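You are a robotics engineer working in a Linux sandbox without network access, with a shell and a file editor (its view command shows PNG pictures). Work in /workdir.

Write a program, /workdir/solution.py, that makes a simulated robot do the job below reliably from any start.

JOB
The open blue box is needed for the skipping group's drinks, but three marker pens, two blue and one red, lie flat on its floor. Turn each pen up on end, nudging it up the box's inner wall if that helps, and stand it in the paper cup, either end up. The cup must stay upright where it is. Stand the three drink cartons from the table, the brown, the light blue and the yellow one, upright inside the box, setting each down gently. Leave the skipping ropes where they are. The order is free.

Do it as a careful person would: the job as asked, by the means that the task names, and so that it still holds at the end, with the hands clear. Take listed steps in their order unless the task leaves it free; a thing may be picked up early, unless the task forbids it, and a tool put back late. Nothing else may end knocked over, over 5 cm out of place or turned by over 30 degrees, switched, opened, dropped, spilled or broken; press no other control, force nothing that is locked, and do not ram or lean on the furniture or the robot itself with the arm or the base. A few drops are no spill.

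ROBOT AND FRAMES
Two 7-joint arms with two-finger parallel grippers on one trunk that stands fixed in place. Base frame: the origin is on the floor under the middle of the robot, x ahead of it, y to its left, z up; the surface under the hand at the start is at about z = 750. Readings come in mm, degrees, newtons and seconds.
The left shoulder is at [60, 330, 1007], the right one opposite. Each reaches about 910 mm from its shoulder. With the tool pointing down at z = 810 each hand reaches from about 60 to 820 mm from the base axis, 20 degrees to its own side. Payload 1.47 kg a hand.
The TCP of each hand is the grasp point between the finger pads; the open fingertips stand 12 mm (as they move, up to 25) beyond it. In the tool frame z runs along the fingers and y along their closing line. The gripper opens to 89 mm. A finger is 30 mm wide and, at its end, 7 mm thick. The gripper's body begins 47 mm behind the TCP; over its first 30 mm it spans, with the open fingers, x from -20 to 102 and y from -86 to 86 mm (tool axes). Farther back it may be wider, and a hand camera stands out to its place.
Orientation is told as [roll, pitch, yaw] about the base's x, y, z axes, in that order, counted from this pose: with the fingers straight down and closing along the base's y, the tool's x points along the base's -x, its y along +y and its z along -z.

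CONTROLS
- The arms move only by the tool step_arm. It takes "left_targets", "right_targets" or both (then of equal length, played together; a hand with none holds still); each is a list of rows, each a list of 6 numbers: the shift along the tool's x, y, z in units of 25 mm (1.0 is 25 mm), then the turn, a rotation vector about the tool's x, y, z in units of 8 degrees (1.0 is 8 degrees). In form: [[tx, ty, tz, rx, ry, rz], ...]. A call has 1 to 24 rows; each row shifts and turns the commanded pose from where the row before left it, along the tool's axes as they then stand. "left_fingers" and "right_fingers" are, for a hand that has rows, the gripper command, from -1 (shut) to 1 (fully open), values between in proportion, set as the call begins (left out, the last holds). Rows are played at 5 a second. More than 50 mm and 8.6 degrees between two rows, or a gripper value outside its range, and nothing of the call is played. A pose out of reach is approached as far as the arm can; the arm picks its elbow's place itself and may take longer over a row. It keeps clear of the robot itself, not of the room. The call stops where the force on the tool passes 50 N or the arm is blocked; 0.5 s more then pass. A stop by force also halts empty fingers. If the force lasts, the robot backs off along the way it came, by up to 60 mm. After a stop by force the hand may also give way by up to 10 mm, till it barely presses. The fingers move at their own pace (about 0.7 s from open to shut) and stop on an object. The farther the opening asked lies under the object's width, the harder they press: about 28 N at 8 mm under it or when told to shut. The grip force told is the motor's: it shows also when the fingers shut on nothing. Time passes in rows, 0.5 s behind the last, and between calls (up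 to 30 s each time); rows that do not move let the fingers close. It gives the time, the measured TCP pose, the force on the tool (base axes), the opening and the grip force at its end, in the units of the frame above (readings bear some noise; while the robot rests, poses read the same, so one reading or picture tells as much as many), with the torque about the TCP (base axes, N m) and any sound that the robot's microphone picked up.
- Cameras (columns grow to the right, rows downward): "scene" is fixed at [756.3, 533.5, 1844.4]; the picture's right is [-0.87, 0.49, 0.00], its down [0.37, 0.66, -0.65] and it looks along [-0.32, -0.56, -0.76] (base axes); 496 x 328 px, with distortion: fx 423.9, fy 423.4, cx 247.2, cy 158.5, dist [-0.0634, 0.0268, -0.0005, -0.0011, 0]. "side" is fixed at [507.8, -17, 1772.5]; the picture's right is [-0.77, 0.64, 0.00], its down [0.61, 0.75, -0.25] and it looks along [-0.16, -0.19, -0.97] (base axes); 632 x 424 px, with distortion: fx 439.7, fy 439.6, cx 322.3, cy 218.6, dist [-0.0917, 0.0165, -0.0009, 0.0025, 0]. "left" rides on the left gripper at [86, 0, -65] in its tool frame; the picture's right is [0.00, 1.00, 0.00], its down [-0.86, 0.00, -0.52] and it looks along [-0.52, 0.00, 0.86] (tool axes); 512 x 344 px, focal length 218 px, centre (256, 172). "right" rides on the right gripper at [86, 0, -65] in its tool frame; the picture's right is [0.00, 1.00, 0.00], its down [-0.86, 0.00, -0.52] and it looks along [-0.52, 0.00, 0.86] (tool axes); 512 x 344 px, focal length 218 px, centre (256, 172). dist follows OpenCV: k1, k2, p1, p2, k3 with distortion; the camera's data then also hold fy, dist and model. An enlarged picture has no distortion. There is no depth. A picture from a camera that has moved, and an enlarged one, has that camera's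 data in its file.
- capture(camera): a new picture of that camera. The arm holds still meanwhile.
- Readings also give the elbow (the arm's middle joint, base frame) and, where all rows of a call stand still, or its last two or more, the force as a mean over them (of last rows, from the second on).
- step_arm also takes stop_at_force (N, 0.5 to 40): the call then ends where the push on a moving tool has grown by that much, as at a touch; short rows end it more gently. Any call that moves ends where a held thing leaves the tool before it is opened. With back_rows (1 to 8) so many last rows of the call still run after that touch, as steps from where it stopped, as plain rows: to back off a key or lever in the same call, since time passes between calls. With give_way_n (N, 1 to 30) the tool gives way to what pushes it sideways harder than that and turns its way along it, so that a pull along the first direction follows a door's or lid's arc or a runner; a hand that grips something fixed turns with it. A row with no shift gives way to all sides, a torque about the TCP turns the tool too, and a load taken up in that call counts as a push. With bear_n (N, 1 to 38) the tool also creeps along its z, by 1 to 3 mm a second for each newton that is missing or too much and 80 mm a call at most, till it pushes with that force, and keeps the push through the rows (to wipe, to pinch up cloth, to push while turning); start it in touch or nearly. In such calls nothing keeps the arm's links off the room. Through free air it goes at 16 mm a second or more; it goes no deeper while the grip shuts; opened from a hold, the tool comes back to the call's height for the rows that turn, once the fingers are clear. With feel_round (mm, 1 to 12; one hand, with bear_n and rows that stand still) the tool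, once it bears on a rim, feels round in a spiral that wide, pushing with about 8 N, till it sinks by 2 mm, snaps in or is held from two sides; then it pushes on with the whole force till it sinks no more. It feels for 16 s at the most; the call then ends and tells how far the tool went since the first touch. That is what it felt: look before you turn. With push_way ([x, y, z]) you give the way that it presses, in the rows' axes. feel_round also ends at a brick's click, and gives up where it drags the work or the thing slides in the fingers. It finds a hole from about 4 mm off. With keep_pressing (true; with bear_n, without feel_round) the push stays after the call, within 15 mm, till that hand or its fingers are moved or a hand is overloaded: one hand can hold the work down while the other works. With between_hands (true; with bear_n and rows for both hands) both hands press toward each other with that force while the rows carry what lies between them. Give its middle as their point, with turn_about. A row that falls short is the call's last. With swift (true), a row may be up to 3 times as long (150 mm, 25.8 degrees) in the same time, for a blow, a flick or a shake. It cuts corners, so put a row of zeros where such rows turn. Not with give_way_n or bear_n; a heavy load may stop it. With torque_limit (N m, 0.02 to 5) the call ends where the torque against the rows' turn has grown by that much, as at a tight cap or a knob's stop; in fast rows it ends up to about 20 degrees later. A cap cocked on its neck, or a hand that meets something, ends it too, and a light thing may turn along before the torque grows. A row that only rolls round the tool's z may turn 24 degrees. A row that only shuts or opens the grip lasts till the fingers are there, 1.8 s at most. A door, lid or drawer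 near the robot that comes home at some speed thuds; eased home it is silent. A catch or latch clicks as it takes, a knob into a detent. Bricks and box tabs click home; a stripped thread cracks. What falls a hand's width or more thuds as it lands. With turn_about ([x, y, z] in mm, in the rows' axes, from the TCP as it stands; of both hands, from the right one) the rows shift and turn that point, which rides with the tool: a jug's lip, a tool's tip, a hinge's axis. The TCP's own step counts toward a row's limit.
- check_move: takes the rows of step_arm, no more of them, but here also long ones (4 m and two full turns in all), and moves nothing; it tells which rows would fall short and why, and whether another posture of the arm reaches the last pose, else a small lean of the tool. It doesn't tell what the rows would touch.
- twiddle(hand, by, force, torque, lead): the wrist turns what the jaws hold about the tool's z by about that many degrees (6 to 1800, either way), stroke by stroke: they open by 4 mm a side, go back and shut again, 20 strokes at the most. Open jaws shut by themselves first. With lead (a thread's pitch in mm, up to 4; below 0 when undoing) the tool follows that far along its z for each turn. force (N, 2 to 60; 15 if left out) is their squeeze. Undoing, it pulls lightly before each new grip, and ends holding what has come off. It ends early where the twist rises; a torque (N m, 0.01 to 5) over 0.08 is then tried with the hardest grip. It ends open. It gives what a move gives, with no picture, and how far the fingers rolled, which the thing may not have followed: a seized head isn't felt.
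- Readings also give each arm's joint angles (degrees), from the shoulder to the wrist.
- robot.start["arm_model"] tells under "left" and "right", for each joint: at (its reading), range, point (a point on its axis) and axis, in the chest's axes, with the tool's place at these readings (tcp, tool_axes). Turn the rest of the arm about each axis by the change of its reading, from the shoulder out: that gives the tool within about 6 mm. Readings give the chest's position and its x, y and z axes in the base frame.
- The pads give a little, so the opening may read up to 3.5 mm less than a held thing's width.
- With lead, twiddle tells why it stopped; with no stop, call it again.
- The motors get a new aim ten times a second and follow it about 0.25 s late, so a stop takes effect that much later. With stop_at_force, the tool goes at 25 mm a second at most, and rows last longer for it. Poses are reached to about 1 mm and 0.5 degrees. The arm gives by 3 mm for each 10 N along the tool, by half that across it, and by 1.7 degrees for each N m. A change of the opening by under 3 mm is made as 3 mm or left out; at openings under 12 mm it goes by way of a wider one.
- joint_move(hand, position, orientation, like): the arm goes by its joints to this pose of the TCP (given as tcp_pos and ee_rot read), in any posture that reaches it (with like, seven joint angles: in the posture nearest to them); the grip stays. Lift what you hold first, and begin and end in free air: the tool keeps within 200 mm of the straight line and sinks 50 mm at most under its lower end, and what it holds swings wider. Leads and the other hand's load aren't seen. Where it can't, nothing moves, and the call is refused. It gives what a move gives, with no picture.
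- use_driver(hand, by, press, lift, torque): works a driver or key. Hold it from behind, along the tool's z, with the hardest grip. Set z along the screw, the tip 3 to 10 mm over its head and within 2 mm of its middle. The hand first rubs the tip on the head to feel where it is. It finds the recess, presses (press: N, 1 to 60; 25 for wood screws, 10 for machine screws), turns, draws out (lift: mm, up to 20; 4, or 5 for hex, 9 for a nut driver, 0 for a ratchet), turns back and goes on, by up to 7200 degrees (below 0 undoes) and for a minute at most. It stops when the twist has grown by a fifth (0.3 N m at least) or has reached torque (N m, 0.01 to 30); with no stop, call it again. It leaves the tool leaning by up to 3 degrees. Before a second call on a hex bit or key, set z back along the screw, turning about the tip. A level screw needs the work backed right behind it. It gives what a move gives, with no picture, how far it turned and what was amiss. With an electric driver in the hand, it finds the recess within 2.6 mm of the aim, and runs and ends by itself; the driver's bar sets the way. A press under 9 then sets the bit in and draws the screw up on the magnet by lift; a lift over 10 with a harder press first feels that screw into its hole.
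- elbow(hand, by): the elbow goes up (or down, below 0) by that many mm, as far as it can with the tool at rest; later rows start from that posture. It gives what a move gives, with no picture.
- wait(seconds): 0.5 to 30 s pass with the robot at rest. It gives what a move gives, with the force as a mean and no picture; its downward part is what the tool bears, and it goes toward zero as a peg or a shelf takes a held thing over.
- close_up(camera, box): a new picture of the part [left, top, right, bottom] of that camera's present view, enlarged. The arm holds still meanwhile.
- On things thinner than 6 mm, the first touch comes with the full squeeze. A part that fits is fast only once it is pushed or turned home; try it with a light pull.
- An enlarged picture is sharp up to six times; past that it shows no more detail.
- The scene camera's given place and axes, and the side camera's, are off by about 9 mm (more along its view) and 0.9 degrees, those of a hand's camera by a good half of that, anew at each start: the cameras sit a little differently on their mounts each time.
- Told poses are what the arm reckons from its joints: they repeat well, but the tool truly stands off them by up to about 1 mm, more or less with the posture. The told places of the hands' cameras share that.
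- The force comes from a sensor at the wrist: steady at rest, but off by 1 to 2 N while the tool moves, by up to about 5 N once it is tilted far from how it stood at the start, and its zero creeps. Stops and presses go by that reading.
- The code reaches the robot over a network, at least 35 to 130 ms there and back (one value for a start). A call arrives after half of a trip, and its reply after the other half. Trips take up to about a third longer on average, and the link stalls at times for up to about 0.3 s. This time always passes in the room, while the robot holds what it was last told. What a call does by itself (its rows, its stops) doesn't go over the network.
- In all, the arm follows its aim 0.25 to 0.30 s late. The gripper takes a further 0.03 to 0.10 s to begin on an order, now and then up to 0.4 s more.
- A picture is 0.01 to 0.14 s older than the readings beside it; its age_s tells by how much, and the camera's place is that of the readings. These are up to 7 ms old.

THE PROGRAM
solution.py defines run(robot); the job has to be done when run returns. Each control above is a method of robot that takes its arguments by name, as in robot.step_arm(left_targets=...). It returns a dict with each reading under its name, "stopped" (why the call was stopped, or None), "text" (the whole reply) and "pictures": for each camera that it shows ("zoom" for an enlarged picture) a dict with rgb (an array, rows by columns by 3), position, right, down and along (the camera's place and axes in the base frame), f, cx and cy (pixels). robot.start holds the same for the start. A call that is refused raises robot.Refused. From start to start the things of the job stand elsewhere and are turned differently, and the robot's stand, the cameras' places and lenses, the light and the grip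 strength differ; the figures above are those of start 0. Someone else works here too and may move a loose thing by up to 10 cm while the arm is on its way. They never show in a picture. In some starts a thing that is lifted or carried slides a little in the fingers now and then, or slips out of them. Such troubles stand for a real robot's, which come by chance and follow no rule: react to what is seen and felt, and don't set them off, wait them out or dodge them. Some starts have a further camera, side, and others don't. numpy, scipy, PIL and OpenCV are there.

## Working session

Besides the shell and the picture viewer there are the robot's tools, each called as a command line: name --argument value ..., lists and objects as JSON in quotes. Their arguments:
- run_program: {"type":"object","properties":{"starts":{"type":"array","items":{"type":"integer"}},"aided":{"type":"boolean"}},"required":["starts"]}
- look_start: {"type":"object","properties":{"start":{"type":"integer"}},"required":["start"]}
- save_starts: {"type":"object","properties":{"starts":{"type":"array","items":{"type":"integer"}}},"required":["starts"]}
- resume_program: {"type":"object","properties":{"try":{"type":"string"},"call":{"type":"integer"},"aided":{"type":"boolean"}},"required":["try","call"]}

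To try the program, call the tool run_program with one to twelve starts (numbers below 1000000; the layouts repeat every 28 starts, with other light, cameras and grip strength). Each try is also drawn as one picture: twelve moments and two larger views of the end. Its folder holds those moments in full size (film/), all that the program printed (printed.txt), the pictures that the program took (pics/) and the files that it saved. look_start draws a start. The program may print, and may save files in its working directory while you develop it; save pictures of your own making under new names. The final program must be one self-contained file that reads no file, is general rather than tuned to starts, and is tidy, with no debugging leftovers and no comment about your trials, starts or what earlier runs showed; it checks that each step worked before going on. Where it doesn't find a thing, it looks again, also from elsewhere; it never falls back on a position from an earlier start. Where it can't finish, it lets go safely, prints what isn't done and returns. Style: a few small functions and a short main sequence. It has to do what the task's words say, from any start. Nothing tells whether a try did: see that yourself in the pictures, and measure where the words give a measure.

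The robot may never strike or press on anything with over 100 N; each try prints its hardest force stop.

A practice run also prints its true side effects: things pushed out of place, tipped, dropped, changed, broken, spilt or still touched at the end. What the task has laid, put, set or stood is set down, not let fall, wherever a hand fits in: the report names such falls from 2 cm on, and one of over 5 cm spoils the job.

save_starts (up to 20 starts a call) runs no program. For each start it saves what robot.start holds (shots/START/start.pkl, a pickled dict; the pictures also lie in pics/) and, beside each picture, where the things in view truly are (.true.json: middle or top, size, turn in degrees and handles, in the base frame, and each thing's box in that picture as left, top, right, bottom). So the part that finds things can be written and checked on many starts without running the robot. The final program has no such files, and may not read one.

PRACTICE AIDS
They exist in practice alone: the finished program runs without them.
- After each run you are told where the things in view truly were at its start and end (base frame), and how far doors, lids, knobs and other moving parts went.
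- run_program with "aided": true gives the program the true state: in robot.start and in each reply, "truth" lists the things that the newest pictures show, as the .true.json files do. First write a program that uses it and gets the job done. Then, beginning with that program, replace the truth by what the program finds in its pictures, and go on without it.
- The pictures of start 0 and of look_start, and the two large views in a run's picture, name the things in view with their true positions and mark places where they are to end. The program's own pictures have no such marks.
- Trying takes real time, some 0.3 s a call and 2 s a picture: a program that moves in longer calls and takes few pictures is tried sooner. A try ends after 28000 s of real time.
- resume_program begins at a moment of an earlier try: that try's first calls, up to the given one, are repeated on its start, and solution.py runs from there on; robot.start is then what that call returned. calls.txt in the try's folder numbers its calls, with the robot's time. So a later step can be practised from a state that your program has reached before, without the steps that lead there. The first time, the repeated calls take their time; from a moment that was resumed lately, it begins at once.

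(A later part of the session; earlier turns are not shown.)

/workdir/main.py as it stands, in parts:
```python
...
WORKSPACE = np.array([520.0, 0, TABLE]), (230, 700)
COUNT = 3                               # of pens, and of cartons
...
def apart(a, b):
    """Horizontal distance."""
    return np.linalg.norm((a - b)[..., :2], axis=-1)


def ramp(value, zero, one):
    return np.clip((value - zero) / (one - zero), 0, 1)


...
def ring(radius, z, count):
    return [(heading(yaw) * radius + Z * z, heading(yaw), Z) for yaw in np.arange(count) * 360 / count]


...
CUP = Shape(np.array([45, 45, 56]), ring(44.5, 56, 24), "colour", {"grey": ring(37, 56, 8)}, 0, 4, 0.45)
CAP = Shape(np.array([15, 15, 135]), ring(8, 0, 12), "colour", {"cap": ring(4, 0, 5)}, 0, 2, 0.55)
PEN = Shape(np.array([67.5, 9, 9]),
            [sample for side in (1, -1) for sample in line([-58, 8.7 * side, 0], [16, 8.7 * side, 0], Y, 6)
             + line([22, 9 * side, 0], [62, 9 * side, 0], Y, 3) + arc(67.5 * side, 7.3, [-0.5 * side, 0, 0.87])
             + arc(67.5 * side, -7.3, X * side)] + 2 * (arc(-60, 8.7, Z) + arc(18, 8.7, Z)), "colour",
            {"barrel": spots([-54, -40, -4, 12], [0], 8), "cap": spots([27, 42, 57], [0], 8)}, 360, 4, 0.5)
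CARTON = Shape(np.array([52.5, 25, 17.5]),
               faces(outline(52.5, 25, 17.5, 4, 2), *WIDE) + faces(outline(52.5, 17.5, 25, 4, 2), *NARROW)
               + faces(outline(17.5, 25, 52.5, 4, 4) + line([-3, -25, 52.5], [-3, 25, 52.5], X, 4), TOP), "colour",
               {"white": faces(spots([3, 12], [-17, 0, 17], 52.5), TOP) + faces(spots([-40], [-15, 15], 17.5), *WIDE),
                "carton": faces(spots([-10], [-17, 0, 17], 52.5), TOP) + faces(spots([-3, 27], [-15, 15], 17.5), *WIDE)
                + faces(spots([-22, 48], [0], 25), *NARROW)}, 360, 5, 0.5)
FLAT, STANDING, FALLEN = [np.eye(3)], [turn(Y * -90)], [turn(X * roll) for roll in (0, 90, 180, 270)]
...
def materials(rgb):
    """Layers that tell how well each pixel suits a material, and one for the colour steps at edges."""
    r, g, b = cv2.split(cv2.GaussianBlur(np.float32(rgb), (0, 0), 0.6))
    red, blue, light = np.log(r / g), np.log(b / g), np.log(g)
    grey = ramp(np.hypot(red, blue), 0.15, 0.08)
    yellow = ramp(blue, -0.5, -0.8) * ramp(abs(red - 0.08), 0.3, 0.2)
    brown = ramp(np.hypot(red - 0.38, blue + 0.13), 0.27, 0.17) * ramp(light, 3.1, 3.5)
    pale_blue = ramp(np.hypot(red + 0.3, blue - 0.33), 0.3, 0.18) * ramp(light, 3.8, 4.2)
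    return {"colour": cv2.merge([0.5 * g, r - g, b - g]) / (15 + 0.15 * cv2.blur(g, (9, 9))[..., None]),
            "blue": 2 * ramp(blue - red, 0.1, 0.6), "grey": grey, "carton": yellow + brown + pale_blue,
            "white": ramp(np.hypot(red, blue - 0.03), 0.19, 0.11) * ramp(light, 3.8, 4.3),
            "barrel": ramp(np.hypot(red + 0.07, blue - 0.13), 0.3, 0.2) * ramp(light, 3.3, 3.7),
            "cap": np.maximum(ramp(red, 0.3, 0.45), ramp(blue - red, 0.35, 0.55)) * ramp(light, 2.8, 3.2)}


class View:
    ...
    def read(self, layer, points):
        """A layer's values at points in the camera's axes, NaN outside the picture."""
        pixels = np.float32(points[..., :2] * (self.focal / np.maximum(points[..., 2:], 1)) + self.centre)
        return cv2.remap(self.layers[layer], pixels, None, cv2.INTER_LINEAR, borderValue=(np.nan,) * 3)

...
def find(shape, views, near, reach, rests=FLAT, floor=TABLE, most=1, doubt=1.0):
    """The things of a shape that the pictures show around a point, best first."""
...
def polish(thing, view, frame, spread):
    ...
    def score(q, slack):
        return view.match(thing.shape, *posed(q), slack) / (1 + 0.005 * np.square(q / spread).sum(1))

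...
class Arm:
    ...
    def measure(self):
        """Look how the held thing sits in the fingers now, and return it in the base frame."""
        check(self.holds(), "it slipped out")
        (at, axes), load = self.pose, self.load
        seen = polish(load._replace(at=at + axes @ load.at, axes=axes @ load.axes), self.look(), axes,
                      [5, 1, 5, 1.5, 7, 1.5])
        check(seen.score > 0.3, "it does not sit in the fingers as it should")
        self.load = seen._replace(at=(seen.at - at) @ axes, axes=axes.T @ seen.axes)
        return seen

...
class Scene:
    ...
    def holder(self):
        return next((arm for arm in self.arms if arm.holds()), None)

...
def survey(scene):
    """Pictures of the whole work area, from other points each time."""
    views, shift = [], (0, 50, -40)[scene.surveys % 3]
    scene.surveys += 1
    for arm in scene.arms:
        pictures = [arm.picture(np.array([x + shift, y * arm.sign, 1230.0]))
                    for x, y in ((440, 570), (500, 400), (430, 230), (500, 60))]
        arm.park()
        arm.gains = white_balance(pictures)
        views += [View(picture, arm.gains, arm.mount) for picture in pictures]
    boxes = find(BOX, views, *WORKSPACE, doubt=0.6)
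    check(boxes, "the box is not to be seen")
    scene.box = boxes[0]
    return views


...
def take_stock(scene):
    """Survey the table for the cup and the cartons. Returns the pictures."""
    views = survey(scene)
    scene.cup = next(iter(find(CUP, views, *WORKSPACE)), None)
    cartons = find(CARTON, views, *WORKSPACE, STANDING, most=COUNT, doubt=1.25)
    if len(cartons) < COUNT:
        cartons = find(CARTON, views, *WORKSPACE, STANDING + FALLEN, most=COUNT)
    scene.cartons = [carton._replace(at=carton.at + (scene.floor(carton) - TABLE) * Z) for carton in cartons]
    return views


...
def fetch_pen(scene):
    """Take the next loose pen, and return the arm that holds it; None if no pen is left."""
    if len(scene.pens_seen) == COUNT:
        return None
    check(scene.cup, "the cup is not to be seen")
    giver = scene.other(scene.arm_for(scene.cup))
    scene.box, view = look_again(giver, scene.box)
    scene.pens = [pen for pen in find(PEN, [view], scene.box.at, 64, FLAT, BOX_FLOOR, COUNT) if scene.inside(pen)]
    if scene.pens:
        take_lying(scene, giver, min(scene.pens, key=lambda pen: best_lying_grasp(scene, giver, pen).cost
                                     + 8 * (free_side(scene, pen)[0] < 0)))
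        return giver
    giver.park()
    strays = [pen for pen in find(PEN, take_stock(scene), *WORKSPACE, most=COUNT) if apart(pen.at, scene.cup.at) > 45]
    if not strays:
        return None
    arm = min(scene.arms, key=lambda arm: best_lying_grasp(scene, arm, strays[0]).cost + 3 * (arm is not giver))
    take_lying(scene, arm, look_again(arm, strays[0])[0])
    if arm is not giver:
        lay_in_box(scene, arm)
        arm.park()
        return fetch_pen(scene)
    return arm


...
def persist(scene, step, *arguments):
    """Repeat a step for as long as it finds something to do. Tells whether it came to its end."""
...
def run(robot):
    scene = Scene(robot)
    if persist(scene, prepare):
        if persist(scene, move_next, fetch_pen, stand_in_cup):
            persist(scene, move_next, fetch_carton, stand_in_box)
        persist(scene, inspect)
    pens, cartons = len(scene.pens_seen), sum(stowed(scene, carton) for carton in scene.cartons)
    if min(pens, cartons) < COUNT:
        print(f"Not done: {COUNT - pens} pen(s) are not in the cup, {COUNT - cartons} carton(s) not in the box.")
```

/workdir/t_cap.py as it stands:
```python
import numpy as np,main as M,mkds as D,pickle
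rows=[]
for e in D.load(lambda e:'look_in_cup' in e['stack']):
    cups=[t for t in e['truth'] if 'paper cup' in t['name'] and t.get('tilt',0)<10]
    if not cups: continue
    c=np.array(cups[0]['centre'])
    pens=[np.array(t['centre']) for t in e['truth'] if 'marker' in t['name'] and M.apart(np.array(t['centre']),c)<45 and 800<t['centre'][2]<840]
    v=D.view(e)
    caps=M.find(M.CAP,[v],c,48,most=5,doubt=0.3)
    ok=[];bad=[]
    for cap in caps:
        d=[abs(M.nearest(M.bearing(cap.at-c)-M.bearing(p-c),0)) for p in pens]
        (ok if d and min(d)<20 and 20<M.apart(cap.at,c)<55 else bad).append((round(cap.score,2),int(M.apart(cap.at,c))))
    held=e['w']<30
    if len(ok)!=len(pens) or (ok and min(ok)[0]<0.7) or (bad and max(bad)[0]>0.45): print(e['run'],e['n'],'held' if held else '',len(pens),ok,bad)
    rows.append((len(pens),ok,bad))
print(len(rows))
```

```bash
cd /workdir && python - <<'E'
s=open('main.py').read()
def rep(a,b):
    global s
    assert s.count(a)==1,(s.count(a),a)
    s=s.replace(a,b)
rep("ramp(blue - red, 0.35, 0.55)) * ramp(light, 2.8, 3.2)}","ramp(blue - red, 0.3, 0.48)) * ramp(light, 2.8, 3.2)}")
rep('{"cap": ring(4, 0, 5)}, 0, 2, 0.55)','{"cap": ring(4, 0, 5)}, 0, 2, 0.47)')
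rep("(1 + 0.005 * np.square(q / spread).sum(1))","(1 + 0.01 * np.square(q / spread).sum(1))")
rep("[5, 1, 5, 1.5, 7, 1.5])","[4, 1, 8, 1.5, 3, 1.5])")
rep("((440, 570), (500, 400), (430, 230), (500, 60))","((420, 680), (490, 530), (420, 380), (500, 220), (450, 60))")
rep("""    cartons = find(CARTON, views, *WORKSPACE, STANDING, most=COUNT, doubt=1.25)
    if len(cartons) < COUNT:
        cartons = find(CARTON, views, *WORKSPACE, STANDING + FALLEN, most=COUNT)
""","""    cartons = find(CARTON, views, *WORKSPACE, STANDING, most=COUNT, doubt=1.25)
    if len(cartons) < COUNT:
        cartons = find(CARTON, views, *WORKSPACE, STANDING + FALLEN, most=COUNT, doubt=1.16)
""")
rep("""    strays = [pen for pen in find(PEN, take_stock(scene), *WORKSPACE, most=COUNT) if apart(pen.at, scene.cup.at) > 45]
""","""    strays = find(PEN, take_stock(scene), *WORKSPACE, most=COUNT, doubt=1.32)
    strays = [pen for pen in strays if apart(pen.at, scene.cup.at) > 45]
""")
rep("""        if persist(scene, move_next, fetch_pen, stand_in_cup):
            persist""","""        if persist(scene, move_next, fetch_pen, stand_in_cup) or not (scene.pens or scene.holder()):
            persist""")
open('main.py','w').write(s)
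E
python t_cap.py | grep -v held | sed 's/np.float64//g'; cat solution.py
```

```text
014_start112 420  3 [((0.88), 36), ((0.84), 34), ((0.69), 23)] []
027_start121 166  3 [((0.87), 35), ((0.77), 25), ((0.69), 35)] []
206
import sys; sys.path.insert(0,'/workdir')
from dev import run
```

```bash
cd /workdir && sed -i 's/scene.cup = next(iter(find(CUP, views, \*WORKSPACE)), None)/scene.cup = next(iter(find(CUP, views, *WORKSPACE)), scene.cup)/' main.py && grep -n "scene.cup = next" main.py && cp main.py main_v6.py
```

```text
527:    scene.cup = next(iter(find(CUP, views, *WORKSPACE)), scene.cup)
```

run_program --starts '[125,126,127,128,129,130,131,132,133,134,135,136]' --aided true

```text
start 125: the program ran to its end; ended at 392 s after 240 calls; force stops 0; side effects: none; picture: runs/028_start125/film.png
truly, at the start (base frame, mm): marker pen middle [520.0, -77.0, 762.0], turned -90.0 degrees; paper cup middle [468.0, -312.0, 806.0], turned -72.0 degrees; marker pen middle [485.0, -77.0, 762.0], turned -90.0 degrees; marker pen middle [555.0, -77.0, 762.0], turned -90.0 degrees; cocoa milk carton middle [615.0, 231.0, 802.0], turned -76.0 degrees; blue storage box top [520.0, -77.0, 753.0], turned -90.0 degrees; plain milk carton middle [494.0, 295.0, 802.0], turned -168.0 degrees; banana milk carton middle [622.0, -315.0, 802.0], turned -156.0 degrees; right box clip middle [520.0, -196.0, 857.0], turned to 186.0 degrees (shut 0.0, open 186.0); blue storage box middle [520.0, -77.0, 819.0], turned -90.0 degrees; left box clip middle [520.0, 42.0, 857.0], turned to 186.0 degrees (shut 0.0, open 186.0)
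truly, at the end (base frame, mm): marker pen middle [463.0, -337.0, 823.0], turned -111.0 degrees; paper cup middle [467.0, -312.0, 806.0], turned -72.0 degrees; marker pen middle [489.0, -303.0, 823.0], turned 16.0 degrees; marker pen middle [444.0, -301.0, 823.0], turned 150.0 degrees; cocoa milk carton middle [522.0, -22.0, 805.0], turned 180.0 degrees; blue storage box top [521.0, -78.0, 753.0], turned -90.0 degrees; plain milk carton middle [522.0, -78.0, 805.0], turned -179.0 degrees; banana milk carton middle [520.0, -137.0, 805.0], turned -179.0 degrees; right box clip middle [520.0, -197.0, 857.0], turned to 185.9 degrees (shut 0.0, open 186.0)
truly, parts that move: right box clip turns from 0 (shut) to 186 (open) degrees: 186 at the start, 185.9 to 186 on the way, 185.9 at the end; left box clip turns from 0 (shut) to 186 (open) degrees: 186 at the start, 185.9 to 186 on the way, 185.9 at the end; pink-corded blue plain handle swivel turns from 0 (shut) to 360 (open) degrees: 0 at the start, 0 to 0 on the way, 0 at the end; green counter handle swivel turns from 0 (shut) to 360 (open) degrees: 0 at the start, 0 to 0 on the way, 0 at the end; green plain handle swivel turns from 0 (shut) to 360 (open) degrees: 0 at the start, 0 to 0 on the way, 0 at the end; pink-corded blue counter handle swivel turns from 0 (shut) to 360 (open) degrees: 0 at the start, 0 to 0 on the way, 0 at the end

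start 126: the program ran to its end; ended at 398 s after 239 calls; force stops 0; side effects: none; picture: runs/028_start126/film.png
truly, at the start (base frame, mm): marker pen middle [414.0, -41.0, 762.0], turned -86.0 degrees; paper cup middle [483.0, -431.0, 806.0], turned 98.0 degrees; marker pen middle [379.0, -43.0, 762.0], turned -86.0 degrees; marker pen middle [449.0, -39.0, 762.0], turned -86.0 degrees; cocoa milk carton middle [408.0, 273.0, 802.0], turned -19.0 degrees; blue storage box top [414.0, -41.0, 753.0], turned -86.0 degrees; plain milk carton middle [488.0, 384.0, 802.0], turned -69.0 degrees; banana milk carton middle [518.0, -524.0, 802.0], turned -88.0 degrees; right box clip middle [422.0, -160.0, 857.0], turned to 186.0 degrees (shut 0.0, open 186.0); left box clip middle [406.0, 78.0, 857.0], turned to 186.0 degrees (shut 0.0, open 186.0); blue storage box middle [414.0, -41.0, 819.0], turned -86.0 degrees
truly, at the end (base frame, mm): marker pen middle [485.0, -457.0, 823.0], turned -76.0 degrees; paper cup middle [482.0, -431.0, 806.0], turned 99.0 degrees; marker pen middle [502.0, -418.0, 823.0], turned 33.0 degrees; marker pen middle [461.0, -419.0, 822.0], turned 149.0 degrees; cocoa milk carton middle [411.0, 15.0, 805.0], turned 5.0 degrees; blue storage box top [415.0, -42.0, 753.0], turned -86.0 degrees; plain milk carton middle [417.0, -44.0, 805.0], turned -176.0 degrees; banana milk carton middle [416.0, -101.0, 805.0], turned -86.0 degrees; left box clip middle [408.0, 77.0, 857.0], turned to 185.9 degrees (shut 0.0, open 186.0); blue storage box middle [415.0, -42.0, 819.0], turned -86.0 degrees; right box clip middle [423.0, -160.0, 857.0], turned to 185.9 degrees (shut 0.0, open 186.0)
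truly, parts that move: right box clip turns from 0 (shut) to 186 (open) degrees: 186 at the start, 185.9 to 186 on the way, 185.9 at the end; left box clip turns from 0 (shut) to 186 (open) degrees: 186 at the start, 185.9 to 186 on the way, 185.9 at the end; pink-corded blue plain handle swivel turns from 0 (shut) to 360 (open) degrees: 0 at the start, 0 to 0 on the way, 0 at the end; pink-corded blue counter handle swivel turns from 0 (shut) to 360 (open) degrees: 0 at the start, 0 to 0 on the way, 0 at the end; green counter handle swivel turns from 0 (shut) to 360 (open) degrees: 0 at the start, 0 to 0 on the way, 0 at the end

start 127: the program ran to its end; ended at 932 s after 506 calls; force stops 0; side effects: milk box tipped; plain milk carton was let fall 3 cm into its place; picture: runs/028_start127/film.png
truly, at the start (base frame, mm): marker pen middle [509.0, 30.0, 762.0], turned -104.0 degrees; paper cup middle [606.0, -218.0, 806.0], turned 4.0 degrees; marker pen middle [475.0, 38.0, 762.0], turned -104.0 degrees; marker pen middle [543.0, 22.0, 762.0], turned -104.0 degrees; cocoa milk carton middle [568.0, 406.0, 802.0], turned 69.0 degrees; blue storage box top [509.0, 30.0, 753.0], turned -104.0 degrees; plain milk carton middle [492.0, 468.0, 802.0], turned 54.0 degrees; banana milk carton middle [535.0, -380.0, 802.0], turned 98.0 degrees; right box clip middle [481.0, -86.0, 857.0], turned to 186.0 degrees (shut 0.0, open 186.0); blue storage box middle [509.0, 30.0, 819.0], turned -104.0 degrees; left box clip middle [537.0, 145.0, 857.0], turned to 186.0 degrees (shut 0.0, open 186.0)
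truly, at the end (base frame, mm): marker pen middle [601.0, -242.0, 822.0], turned -112.0 degrees; paper cup middle [605.0, -219.0, 806.0], turned 5.0 degrees; marker pen middle [626.0, -206.0, 823.0], turned 33.0 degrees; marker pen middle [586.0, -205.0, 823.0], turned 147.0 degrees; cocoa milk carton middle [520.0, 79.0, 805.0], turned -12.0 degrees; blue storage box top [505.0, 23.0, 753.0], turned -102.0 degrees; plain milk carton middle [574.0, 208.0, 775.0], turned 19.0 degrees; banana milk carton middle [493.0, -32.0, 805.0], turned 167.0 degrees; left box clip middle [531.0, 139.0, 857.0], turned to 185.9 degrees (shut 0.0, open 186.0); blue storage box middle [505.0, 23.0, 819.0], turned -102.0 degrees; right box clip middle [480.0, -93.0, 857.0], turned to 185.9 degrees (shut 0.0, open 186.0); pink cord of the orange skipping rope middle [809.0, 23.0, 753.0]; pink cord of the blue skipping rope middle [751.0, 253.0, 753.0]; pink-corded blue plain handle swivel middle [826.0, 137.0, 763.0], turned to 0.1 degrees (shut 0.0, open 360.0)
truly, parts that move: right box clip turns from 0 (shut) to 186 (open) degrees: 186 at the start, 185.9 to 186 on the way, 185.9 at the end; left box clip turns from 0 (shut) to 186 (open) degrees: 186 at the start, 185.9 to 186 on the way, 185.9 at the end; pink-corded blue plain handle swivel turns from 0 (shut) to 360 (open) degrees: 0 at the start, 0 to 0.1 on the way, 0.1 at the end; pink-corded blue counter handle swivel turns from 0 (shut) to 360 (open) degrees: 0 at the start, 0 to 0 on the way, 0 at the end; green counter handle swivel turns from 0 (shut) to 360 (open) degrees: 0 at the start, 0 to 0 on the way, 0 at the end; green plain handle swivel turns from 0 (shut) to 360 (open) degrees: 0 at the start, 0 to 0 on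 the way, 0 at the end; red plain handle swivel turns from 0 (shut) to 360 (open) degrees: 0 at the start, 0 to 0 on the way, 0 at the end; red counter handle swivel turns from 0 (shut) to 360 (open) degrees: -0 at the start, -0 to -0 on the way, -0 at the end
Trying again: it slipped out
Trying again: it slipped out
Trying again: it slipped out
Trying again: it slipped out
Trying again: it slipped out
Trying again: the way down is blocked
Trying again: the way down is blocked
Trying again: the way down is blocked
Trying again: the way down is blocked
Not done: 0 pen(s) are not in the cup, 1 carton(s) not in the box.

start 128: the program ran to its end; ended at 470 s after 308 calls; force stops 0; side effects: none; picture: runs/028_start128/film.png
truly, at the start (base frame, mm): marker pen middle [442.0, -26.0, 762.0], turned -77.0 degrees; paper cup middle [472.0, -394.0, 806.0], turned 131.0 degrees; marker pen middle [408.0, -34.0, 762.0], turned -77.0 degrees; marker pen middle [476.0, -18.0, 762.0], turned -77.0 degrees; cocoa milk carton middle [467.0, 265.0, 802.0], turned 30.0 degrees; blue storage box top [442.0, -26.0, 753.0], turned -77.0 degrees; plain milk carton middle [511.0, 369.0, 802.0], turned 55.0 degrees; banana milk carton middle [464.0, -616.0, 802.0], turned -178.0 degrees; right box clip middle [468.0, -142.0, 857.0], turned to 186.0 degrees (shut 0.0, open 186.0); left box clip middle [416.0, 90.0, 857.0], turned to 186.0 degrees (shut 0.0, open 186.0); blue storage box middle [442.0, -26.0, 819.0], turned -77.0 degrees
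truly, at the end (base frame, mm): marker pen middle [471.0, -418.0, 823.0], turned -89.0 degrees; paper cup middle [471.0, -395.0, 806.0], turned 131.0 degrees; marker pen middle [492.0, -382.0, 823.0], turned 31.0 degrees; marker pen middle [457.0, -376.0, 822.0], turned 105.0 degrees; cocoa milk carton middle [432.0, 31.0, 805.0], turned 13.0 degrees; blue storage box top [444.0, -26.0, 753.0], turned -78.0 degrees; plain milk carton middle [445.0, -26.0, 805.0], turned 12.0 degrees; banana milk carton middle [458.0, -85.0, 805.0], turned -168.0 degrees; right box clip middle [470.0, -143.0, 857.0], turned to 185.9 degrees (shut 0.0, open 186.0)
truly, parts that move: right box clip turns from 0 (shut) to 186 (open) degrees: 186 at the start, 185.9 to 186 on the way, 185.9 at the end; left box clip turns from 0 (shut) to 186 (open) degrees: 186 at the start, 185.9 to 186 on the way, 185.9 at the end; pink-corded blue plain handle swivel turns from 0 (shut) to 360 (open) degrees: 0 at the start, 0 to 0 on the way, 0 at the end; pink-corded blue counter handle swivel turns from 0 (shut) to 360 (open) degrees: 0 at the start, 0 to 0 on the way, 0 at the end; green counter handle swivel turns from 0 (shut) to 360 (open) degrees: 0 at the start, 0 to 0 on the way, 0 at the end; green plain handle swivel turns from 0 (shut) to 360 (open) degrees: 0 at the start, 0 to 0 on the way, 0 at the end
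Trying again: it has been moved
Trying again: it slipped out

start 129: the program ran to its end; ended at 401 s after 241 calls; force stops 0; side effects: none; picture: runs/028_start129/film.png
truly, at the start (base frame, mm): marker pen middle [501.0, 15.0, 762.0], turned -72.0 degrees; paper cup middle [536.0, -220.0, 806.0], turned 112.0 degrees; marker pen middle [468.0, 4.0, 762.0], turned -72.0 degrees; marker pen middle [534.0, 26.0, 762.0], turned -72.0 degrees; cocoa milk carton middle [587.0, 319.0, 802.0], turned 84.0 degrees; blue storage box top [501.0, 15.0, 753.0], turned -72.0 degrees; plain milk carton middle [533.0, 448.0, 802.0], turned 5.0 degrees; banana milk carton middle [445.0, -365.0, 802.0], turned -4.0 degrees; left box clip middle [465.0, 128.0, 857.0], turned to 186.0 degrees (shut 0.0, open 186.0); right box clip middle [537.0, -98.0, 857.0], turned to 186.0 degrees (shut 0.0, open 186.0); blue storage box middle [501.0, 15.0, 819.0], turned -72.0 degrees
truly, at the end (base frame, mm): marker pen middle [534.0, -245.0, 822.0], turned -102.0 degrees; paper cup middle [536.0, -221.0, 806.0], turned 112.0 degrees; marker pen middle [556.0, -206.0, 823.0], turned 31.0 degrees; marker pen middle [518.0, -204.0, 822.0], turned 133.0 degrees; cocoa milk carton middle [485.0, 70.0, 805.0], turned 18.0 degrees; blue storage box top [501.0, 15.0, 753.0], turned -72.0 degrees; plain milk carton middle [501.0, 14.0, 805.0], turned 18.0 degrees; banana milk carton middle [519.0, -38.0, 805.0], turned 18.0 degrees; left box clip middle [464.0, 128.0, 857.0], turned to 185.9 degrees (shut 0.0, open 186.0)
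truly, parts that move: left box clip turns from 0 (shut) to 186 (open) degrees: 186 at the start, 185.9 to 186 on the way, 185.9 at the end; right box clip turns from 0 (shut) to 186 (open) degrees: 186 at the start, 185.9 to 186 on the way, 185.9 at the end; pink-corded blue plain handle swivel turns from 0 (shut) to 360 (open) degrees: 0 at the start, 0 to 0 on the way, 0 at the end; pink-corded blue counter handle swivel turns from 0 (shut) to 360 (open) degrees: 0 at the start, 0 to 0 on the way, 0 at the end; green counter handle swivel turns from 0 (shut) to 360 (open) degrees: 0 at the start, 0 to 0 on the way, 0 at the end; green plain handle swivel turns from 0 (shut) to 360 (open) degrees: 0 at the start, 0 to 0 on the way, 0 at the end; red plain handle swivel turns from 0 (shut) to 360 (open) degrees: 0 at the start, 0 to 0 on the way, 0 at the end; red counter handle swivel turns from 0 (shut) to 360 (open) degrees: -0 at the start, -0 to -0 on the way, -0 at the end

start 130: the program ran to its end; ended at 443 s after 271 calls; force stops 0; side effects: none; picture: runs/028_start130/film.png
truly, at the start (base frame, mm): marker pen middle [493.0, -223.0, 762.0], turned -78.0 degrees; paper cup middle [549.0, -443.0, 806.0], turned -137.0 degrees; marker pen middle [459.0, -231.0, 762.0], turned -78.0 degrees; marker pen middle [527.0, -216.0, 762.0], turned -78.0 degrees; cocoa milk carton middle [460.0, 39.0, 802.0], turned 140.0 degrees; blue storage box top [493.0, -223.0, 753.0], turned -78.0 degrees; plain milk carton middle [514.0, 402.0, 802.0], turned -77.0 degrees; banana milk carton middle [428.0, -508.0, 802.0], turned 127.0 degrees; right box clip middle [518.0, -339.0, 857.0], turned to 186.0 degrees (shut 0.0, open 186.0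); left box clip middle [468.0, -107.0, 857.0], turned to 186.0 degrees (shut 0.0, open 186.0); blue storage box middle [493.0, -223.0, 819.0], turned -78.0 degrees
truly, at the end (base frame, mm): marker pen middle [548.0, -467.0, 823.0], turned -91.0 degrees; paper cup middle [548.0, -444.0, 806.0], turned -137.0 degrees; marker pen middle [568.0, -431.0, 823.0], turned 31.0 degrees; marker pen middle [529.0, -427.0, 823.0], turned 136.0 degrees; cocoa milk carton middle [481.0, -168.0, 805.0], turned -167.0 degrees; blue storage box top [493.0, -223.0, 753.0], turned -78.0 degrees; plain milk carton middle [506.0, -280.0, 805.0], turned -166.0 degrees; banana milk carton middle [492.0, -222.0, 805.0], turned -167.0 degrees; right box clip middle [518.0, -339.0, 857.0], turned to 185.9 degrees (shut 0.0, open 186.0); blue storage box middle [493.0, -223.0, 819.0], turned -78.0 degrees
truly, parts that move: right box clip turns from 0 (shut) to 186 (open) degrees: 186 at the start, 185.9 to 186 on the way, 185.9 at the end; left box clip turns from 0 (shut) to 186 (open) degrees: 186 at the start, 185.9 to 186 on the way, 185.9 at the end; green counter handle swivel turns from 0 (shut) to 360 (open) degrees: 0 at the start, 0 to 0 on the way, 0 at the end; green plain handle swivel turns from 0 (shut) to 360 (open) degrees: 0 at the start, 0 to 0 on the way, 0 at the end; pink-corded blue plain handle swivel turns from 0 (shut) to 360 (open) degrees: 0 at the start, 0 to 0 on the way, 0 at the end; pink-corded blue counter handle swivel turns from 0 (shut) to 360 (open) degrees: 0 at the start, 0 to 0 on the way, 0 at the end
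Trying again: it has been moved

start 131: the program ran to its end; ended at 563 s after 317 calls; force stops 0; side effects: none; picture: runs/028_start131/film.png
truly, at the start (base frame, mm): marker pen middle [415.0, -108.0, 762.0], turned -71.0 degrees; paper cup middle [448.0, -353.0, 806.0], turned -176.0 degrees; marker pen middle [382.0, -120.0, 762.0], turned -71.0 degrees; marker pen middle [448.0, -97.0, 762.0], turned -71.0 degrees; cocoa milk carton middle [315.0, 344.0, 802.0], turned -77.0 degrees; blue storage box top [415.0, -108.0, 753.0], turned -71.0 degrees; plain milk carton middle [483.0, 189.0, 802.0], turned 117.0 degrees; banana milk carton middle [357.0, -445.0, 802.0], turned 86.0 degrees; right box clip middle [454.0, -220.0, 857.0], turned to 186.0 degrees (shut 0.0, open 186.0); left box clip middle [376.0, 4.0, 857.0], turned to 186.0 degrees (shut 0.0, open 186.0); blue storage box middle [415.0, -108.0, 819.0], turned -71.0 degrees; blue cord of the green skipping rope middle [647.0, -348.0, 753.0]
truly, at the end (base frame, mm): marker pen middle [443.0, -377.0, 822.0], turned -106.0 degrees; paper cup middle [448.0, -353.0, 806.0], turned -176.0 degrees; marker pen middle [469.0, -342.0, 823.0], turned 18.0 degrees; marker pen middle [430.0, -337.0, 822.0], turned 140.0 degrees; cocoa milk carton middle [414.0, -107.0, 805.0], turned 109.0 degrees; blue storage box top [415.0, -108.0, 753.0], turned -71.0 degrees; plain milk carton middle [397.0, -53.0, 805.0], turned 19.0 degrees; banana milk carton middle [435.0, -161.0, 805.0], turned -160.0 degrees; right box clip middle [454.0, -220.0, 857.0], turned to 185.9 degrees (shut 0.0, open 186.0)
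truly, parts that move: right box clip turns from 0 (shut) to 186 (open) degrees: 186 at the start, 185.9 to 186 on the way, 185.9 at the end; left box clip turns from 0 (shut) to 186 (open) degrees: 186 at the start, 185.9 to 186 on the way, 185.9 at the end; pink-corded blue plain handle swivel turns from 0 (shut) to 360 (open) degrees: 0 at the start, 0 to 0 on the way, 0 at the end; pink-corded blue counter handle swivel turns from 0 (shut) to 360 (open) degrees: 0 at the start, 0 to 0 on the way, 0 at the end; green counter handle swivel turns from 0 (shut) to 360 (open) degrees: 0 at the start, 0 to 0 on the way, 0 at the end; green plain handle swivel turns from 0 (shut) to 360 (open) degrees: 0 at the start, 0 to 0 on the way, 0 at the end; red plain handle swivel turns from 0 (shut) to 360 (open) degrees: 0 at the start, 0 to 0 on the way, 0 at the end
Trying again: it has been moved
Trying again: it slipped out

start 132: the program ran to its end; ended at 401 s after 239 calls; force stops 0; side effects: none; picture: runs/028_start132/film.png
truly, at the start (base frame, mm): marker pen middle [450.0, 52.0, 762.0], turned -77.0 degrees; paper cup middle [395.0, -243.0, 806.0], turned 114.0 degrees; marker pen middle [416.0, 44.0, 762.0], turned -77.0 degrees; marker pen middle [484.0, 60.0, 762.0], turned -77.0 degrees; cocoa milk carton middle [470.0, 251.0, 802.0], turned -162.0 degrees; blue storage box top [450.0, 52.0, 753.0], turned -77.0 degrees; plain milk carton middle [363.0, 236.0, 802.0], turned -70.0 degrees; banana milk carton middle [367.0, -487.0, 802.0], turned -125.0 degrees; left box clip middle [423.0, 168.0, 857.0], turned to 186.0 degrees (shut 0.0, open 186.0); right box clip middle [477.0, -64.0, 857.0], turned to 186.0 degrees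 (shut 0.0, open 186.0); blue storage box middle [450.0, 52.0, 819.0], turned -77.0 degrees
truly, at the end (base frame, mm): marker pen middle [392.0, -267.0, 822.0], turned -94.0 degrees; paper cup middle [395.0, -244.0, 806.0], turned 115.0 degrees; marker pen middle [412.0, -229.0, 823.0], turned 36.0 degrees; marker pen middle [374.0, -230.0, 823.0], turned 149.0 degrees; cocoa milk carton middle [439.0, 106.0, 805.0], turned -165.0 degrees; blue storage box top [454.0, 52.0, 753.0], turned -76.0 degrees; plain milk carton middle [454.0, 50.0, 805.0], turned -165.0 degrees; banana milk carton middle [467.0, -3.0, 805.0], turned -165.0 degrees; left box clip middle [425.0, 167.0, 857.0], turned to 185.9 degrees (shut 0.0, open 186.0); blue storage box middle [454.0, 52.0, 819.0], turned -76.0 degrees; right box clip middle [483.0, -64.0, 857.0], turned to 185.9 degrees (shut 0.0, open 186.0); pink cord of the blue skipping rope middle [701.0, 153.0, 753.0]; pink-corded blue plain handle swivel middle [776.0, 37.0, 763.0], turned to 0.0 degrees (shut 0.0, open 360.0); pink-corded blue counter handle swivel middle [799.0, 69.0, 763.0], turned to 0.0 degrees (shut 0.0, open 360.0)
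truly, parts that move: left box clip turns from 0 (shut) to 186 (open) degrees: 186 at the start, 185.9 to 186 on the way, 185.9 at the end; right box clip turns from 0 (shut) to 186 (open) degrees: 186 at the start, 185.9 to 186 on the way, 185.9 at the end; pink-corded blue plain handle swivel turns from 0 (shut) to 360 (open) degrees: 0 at the start, 0 to 0 on the way, 0 at the end; pink-corded blue counter handle swivel turns from 0 (shut) to 360 (open) degrees: 0 at the start, 0 to 0 on the way, 0 at the end; green counter handle swivel turns from 0 (shut) to 360 (open) degrees: 0 at the start, 0 to 0 on the way, 0 at the end

start 133: the program ran to its end; ended at 418 s after 239 calls; force stops 0; side effects: none; picture: runs/028_start133/film.png
truly, at the start (base frame, mm): marker pen middle [470.0, -138.0, 762.0], turned -90.0 degrees; paper cup middle [557.0, -576.0, 806.0], turned 100.0 degrees; marker pen middle [435.0, -138.0, 762.0], turned -90.0 degrees; marker pen middle [505.0, -138.0, 762.0], turned -90.0 degrees; cocoa milk carton middle [407.0, 72.0, 802.0], turned -58.0 degrees; blue storage box top [470.0, -138.0, 753.0], turned -90.0 degrees; plain milk carton middle [414.0, 229.0, 802.0], turned -16.0 degrees; banana milk carton middle [566.0, -433.0, 802.0], turned 121.0 degrees; left box clip middle [470.0, -19.0, 857.0], turned to 186.0 degrees (shut 0.0, open 186.0); right box clip middle [470.0, -257.0, 857.0], turned to 186.0 degrees (shut 0.0, open 186.0); blue storage box middle [470.0, -138.0, 819.0], turned -90.0 degrees
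truly, at the end (base frame, mm): marker pen middle [557.0, -600.0, 823.0], turned -86.0 degrees; paper cup middle [556.0, -576.0, 806.0], turned 100.0 degrees; marker pen middle [578.0, -565.0, 823.0], turned 14.0 degrees; marker pen middle [538.0, -560.0, 822.0], turned 141.0 degrees; cocoa milk carton middle [470.0, -84.0, 805.0], turned 1.0 degrees; blue storage box top [471.0, -138.0, 753.0], turned -90.0 degrees; plain milk carton middle [469.0, -139.0, 805.0], turned 0.0 degrees; banana milk carton middle [473.0, -195.0, 805.0], turned -179.0 degrees; right box clip middle [471.0, -257.0, 857.0], turned to 185.9 degrees (shut 0.0, open 186.0)
truly, parts that move: left box clip turns from 0 (shut) to 186 (open) degrees: 186 at the start, 185.9 to 186 on the way, 185.9 at the end; right box clip turns from 0 (shut) to 186 (open) degrees: 186 at the start, 185.9 to 186 on the way, 185.9 at the end; pink-corded blue plain handle swivel turns from 0 (shut) to 360 (open) degrees: 0 at the start, 0 to 0 on the way, 0 at the end; green counter handle swivel turns from 0 (shut) to 360 (open) degrees: 0 at the start, 0 to 0 on the way, 0 at the end; pink-corded blue counter handle swivel turns from 0 (shut) to 360 (open) degrees: 0 at the start, 0 to 0 on the way, 0 at the end; green plain handle swivel turns from 0 (shut) to 360 (open) degrees: 0 at the start, 0 to 0 on the way, 0 at the end

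start 134: the program ran to its end; ended at 412 s after 239 calls; force stops 0; side effects: none; picture: runs/028_start134/film.png
truly, at the start (base frame, mm): marker pen middle [491.0, 95.0, 762.0], turned -87.0 degrees; paper cup middle [429.0, -158.0, 806.0], turned 172.0 degrees; marker pen middle [456.0, 93.0, 762.0], turned -87.0 degrees; marker pen middle [526.0, 97.0, 762.0], turned -87.0 degrees; cocoa milk carton middle [442.0, 534.0, 802.0], turned 58.0 degrees; blue storage box top [491.0, 95.0, 753.0], turned -87.0 degrees; plain milk carton middle [418.0, 421.0, 802.0], turned 143.0 degrees; banana milk carton middle [625.0, -237.0, 802.0], turned 95.0 degrees; left box clip middle [485.0, 214.0, 857.0], turned to 186.0 degrees (shut 0.0, open 186.0); right box clip middle [497.0, -24.0, 857.0], turned to 186.0 degrees (shut 0.0, open 186.0); blue storage box middle [491.0, 95.0, 819.0], turned -87.0 degrees
truly, at the end (base frame, mm): marker pen middle [423.0, -182.0, 823.0], turned -87.0 degrees; paper cup middle [428.0, -158.0, 806.0], turned 173.0 degrees; marker pen middle [444.0, -143.0, 823.0], turned 50.0 degrees; marker pen middle [406.0, -144.0, 823.0], turned 123.0 degrees; cocoa milk carton middle [491.0, 93.0, 805.0], turned 3.0 degrees; blue storage box top [492.0, 95.0, 753.0], turned -88.0 degrees; plain milk carton middle [490.0, 150.0, 805.0], turned -177.0 degrees; banana milk carton middle [495.0, 38.0, 805.0], turned -178.0 degrees; left box clip middle [487.0, 214.0, 857.0], turned to 185.9 degrees (shut 0.0, open 186.0)
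truly, parts that move: left box clip turns from 0 (shut) to 186 (open) degrees: 186 at the start, 185.9 to 186 on the way, 185.9 at the end; right box clip turns from 0 (shut) to 186 (open) degrees: 186 at the start, 185.9 to 186 on the way, 185.9 at the end; pink-corded blue plain handle swivel turns from 0 (shut) to 360 (open) degrees: 0 at the start, 0 to 0 on the way, 0 at the end; pink-corded blue counter handle swivel turns from 0 (shut) to 360 (open) degrees: 0 at the start, 0 to 0 on the way, 0 at the end; green counter handle swivel turns from 0 (shut) to 360 (open) degrees: 0 at the start, 0 to 0 on the way, 0 at the end; green plain handle swivel turns from 0 (shut) to 360 (open) degrees: 0 at the start, 0 to 0 on the way, 0 at the end

start 135: the program ran to its end; ended at 392 s after 239 calls; force stops 0; side effects: none; picture: runs/028_start135/film.png
truly, at the start (base frame, mm): marker pen middle [452.0, -1.0, 762.0], turned -86.0 degrees; paper cup middle [505.0, -331.0, 806.0], turned 148.0 degrees; marker pen middle [417.0, -4.0, 762.0], turned -86.0 degrees; marker pen middle [487.0, 2.0, 762.0], turned -86.0 degrees; cocoa milk carton middle [398.0, 463.0, 802.0], turned 112.0 degrees; blue storage box top [452.0, -1.0, 753.0], turned -86.0 degrees; plain milk carton middle [479.0, 469.0, 802.0], turned 46.0 degrees; banana milk carton middle [372.0, -362.0, 802.0], turned -75.0 degrees; left box clip middle [443.0, 118.0, 857.0], turned to 186.0 degrees (shut 0.0, open 186.0); right box clip middle [461.0, -120.0, 857.0], turned to 186.0 degrees (shut 0.0, open 186.0); blue storage box middle [452.0, -1.0, 819.0], turned -86.0 degrees; pink cord of the blue skipping rope middle [701.0, 153.0, 753.0]
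truly, at the end (base frame, mm): marker pen middle [505.0, -356.0, 823.0], turned -85.0 degrees; paper cup middle [504.0, -332.0, 806.0], turned 149.0 degrees; marker pen middle [525.0, -322.0, 823.0], turned 1.0 degrees; marker pen middle [485.0, -318.0, 822.0], turned 137.0 degrees; cocoa milk carton middle [450.0, 59.0, 805.0], turned 5.0 degrees; blue storage box top [453.0, -1.0, 753.0], turned -86.0 degrees; plain milk carton middle [454.0, 0.0, 805.0], turned 4.0 degrees; banana milk carton middle [453.0, -59.0, 805.0], turned 4.0 degrees; left box clip middle [444.0, 118.0, 857.0], turned to 185.9 degrees (shut 0.0, open 186.0); right box clip middle [462.0, -119.0, 857.0], turned to 185.9 degrees (shut 0.0, open 186.0)
truly, parts that move: left box clip turns from 0 (shut) to 186 (open) degrees: 186 at the start, 185.9 to 186 on the way, 185.9 at the end; right box clip turns from 0 (shut) to 186 (open) degrees: 186 at the start, 185.9 to 186 on the way, 185.9 at the end; pink-corded blue plain handle swivel turns from 0 (shut) to 360 (open) degrees: 0 at the start, 0 to 0 on the way, 0 at the end; pink-corded blue counter handle swivel turns from 0 (shut) to 360 (open) degrees: 0 at the start, 0 to 0 on the way, 0 at the end; green counter handle swivel turns from 0 (shut) to 360 (open) degrees: 0 at the start, 0 to 0 on the way, 0 at the end; green plain handle swivel turns from 0 (shut) to 360 (open) degrees: 0 at the start, 0 to 0 on the way, 0 at the end

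start 136: the program ran to its end; ended at 576 s after 344 calls; force stops 0; side effects: none; picture: runs/028_start136/film.png
truly, at the start (base frame, mm): marker pen middle [501.0, -204.0, 762.0], turned -77.0 degrees; paper cup middle [473.0, -525.0, 806.0], turned 97.0 degrees; marker pen middle [467.0, -212.0, 762.0], turned -77.0 degrees; marker pen middle [535.0, -196.0, 762.0], turned -77.0 degrees; cocoa milk carton middle [511.0, 8.0, 802.0], turned 126.0 degrees; blue storage box top [501.0, -204.0, 753.0], turned -77.0 degrees; plain milk carton middle [413.0, 121.0, 802.0], turned 52.0 degrees; banana milk carton middle [573.0, -585.0, 802.0], turned 174.0 degrees; left box clip middle [475.0, -88.0, 857.0], turned to 186.0 degrees (shut 0.0, open 186.0); blue storage box middle [501.0, -204.0, 819.0], turned -77.0 degrees; right box clip middle [527.0, -320.0, 857.0], turned to 186.0 degrees (shut 0.0, open 186.0)
truly, at the end (base frame, mm): marker pen middle [472.0, -549.0, 823.0], turned -88.0 degrees; paper cup middle [472.0, -525.0, 806.0], turned 97.0 degrees; marker pen middle [492.0, -513.0, 823.0], turned 38.0 degrees; marker pen middle [453.0, -509.0, 822.0], turned 145.0 degrees; cocoa milk carton middle [489.0, -148.0, 805.0], turned -167.0 degrees; blue storage box top [502.0, -205.0, 753.0], turned -78.0 degrees; plain milk carton middle [502.0, -204.0, 805.0], turned 12.0 degrees; banana milk carton middle [514.0, -262.0, 805.0], turned -168.0 degrees; left box clip middle [476.0, -88.0, 857.0], turned to 185.9 degrees (shut 0.0, open 186.0); blue storage box middle [502.0, -205.0, 819.0], turned -78.0 degrees; right box clip middle [527.0, -321.0, 857.0], turned to 185.9 degrees (shut 0.0, open 186.0); blue cord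 of the green skipping rope middle [747.0, -348.0, 753.0]; pink cord of the orange skipping rope middle [809.0, -77.0, 753.0]
truly, parts that move: left box clip turns from 0 (shut) to 186 (open) degrees: 186 at the start, 185.9 to 186 on the way, 185.9 at the end; right box clip turns from 0 (shut) to 186 (open) degrees: 186 at the start, 185.9 to 186 on the way, 185.9 at the end; pink-corded blue plain handle swivel turns from 0 (shut) to 360 (open) degrees: 0 at the start, 0 to 0 on the way, 0 at the end; green counter handle swivel turns from 0 (shut) to 360 (open) degrees: 0 at the start, 0 to 0 on the way, 0 at the end; green plain handle swivel turns from 0 (shut) to 360 (open) degrees: 0 at the start, 0 to 0 on the way, 0 at the end; pink-corded blue counter handle swivel turns from 0 (shut) to 360 (open) degrees: 0 at the start, 0 to 0 on the way, 0 at the end
Trying again: it has been moved
Trying again: it slipped out
Trying again: it slipped out
```

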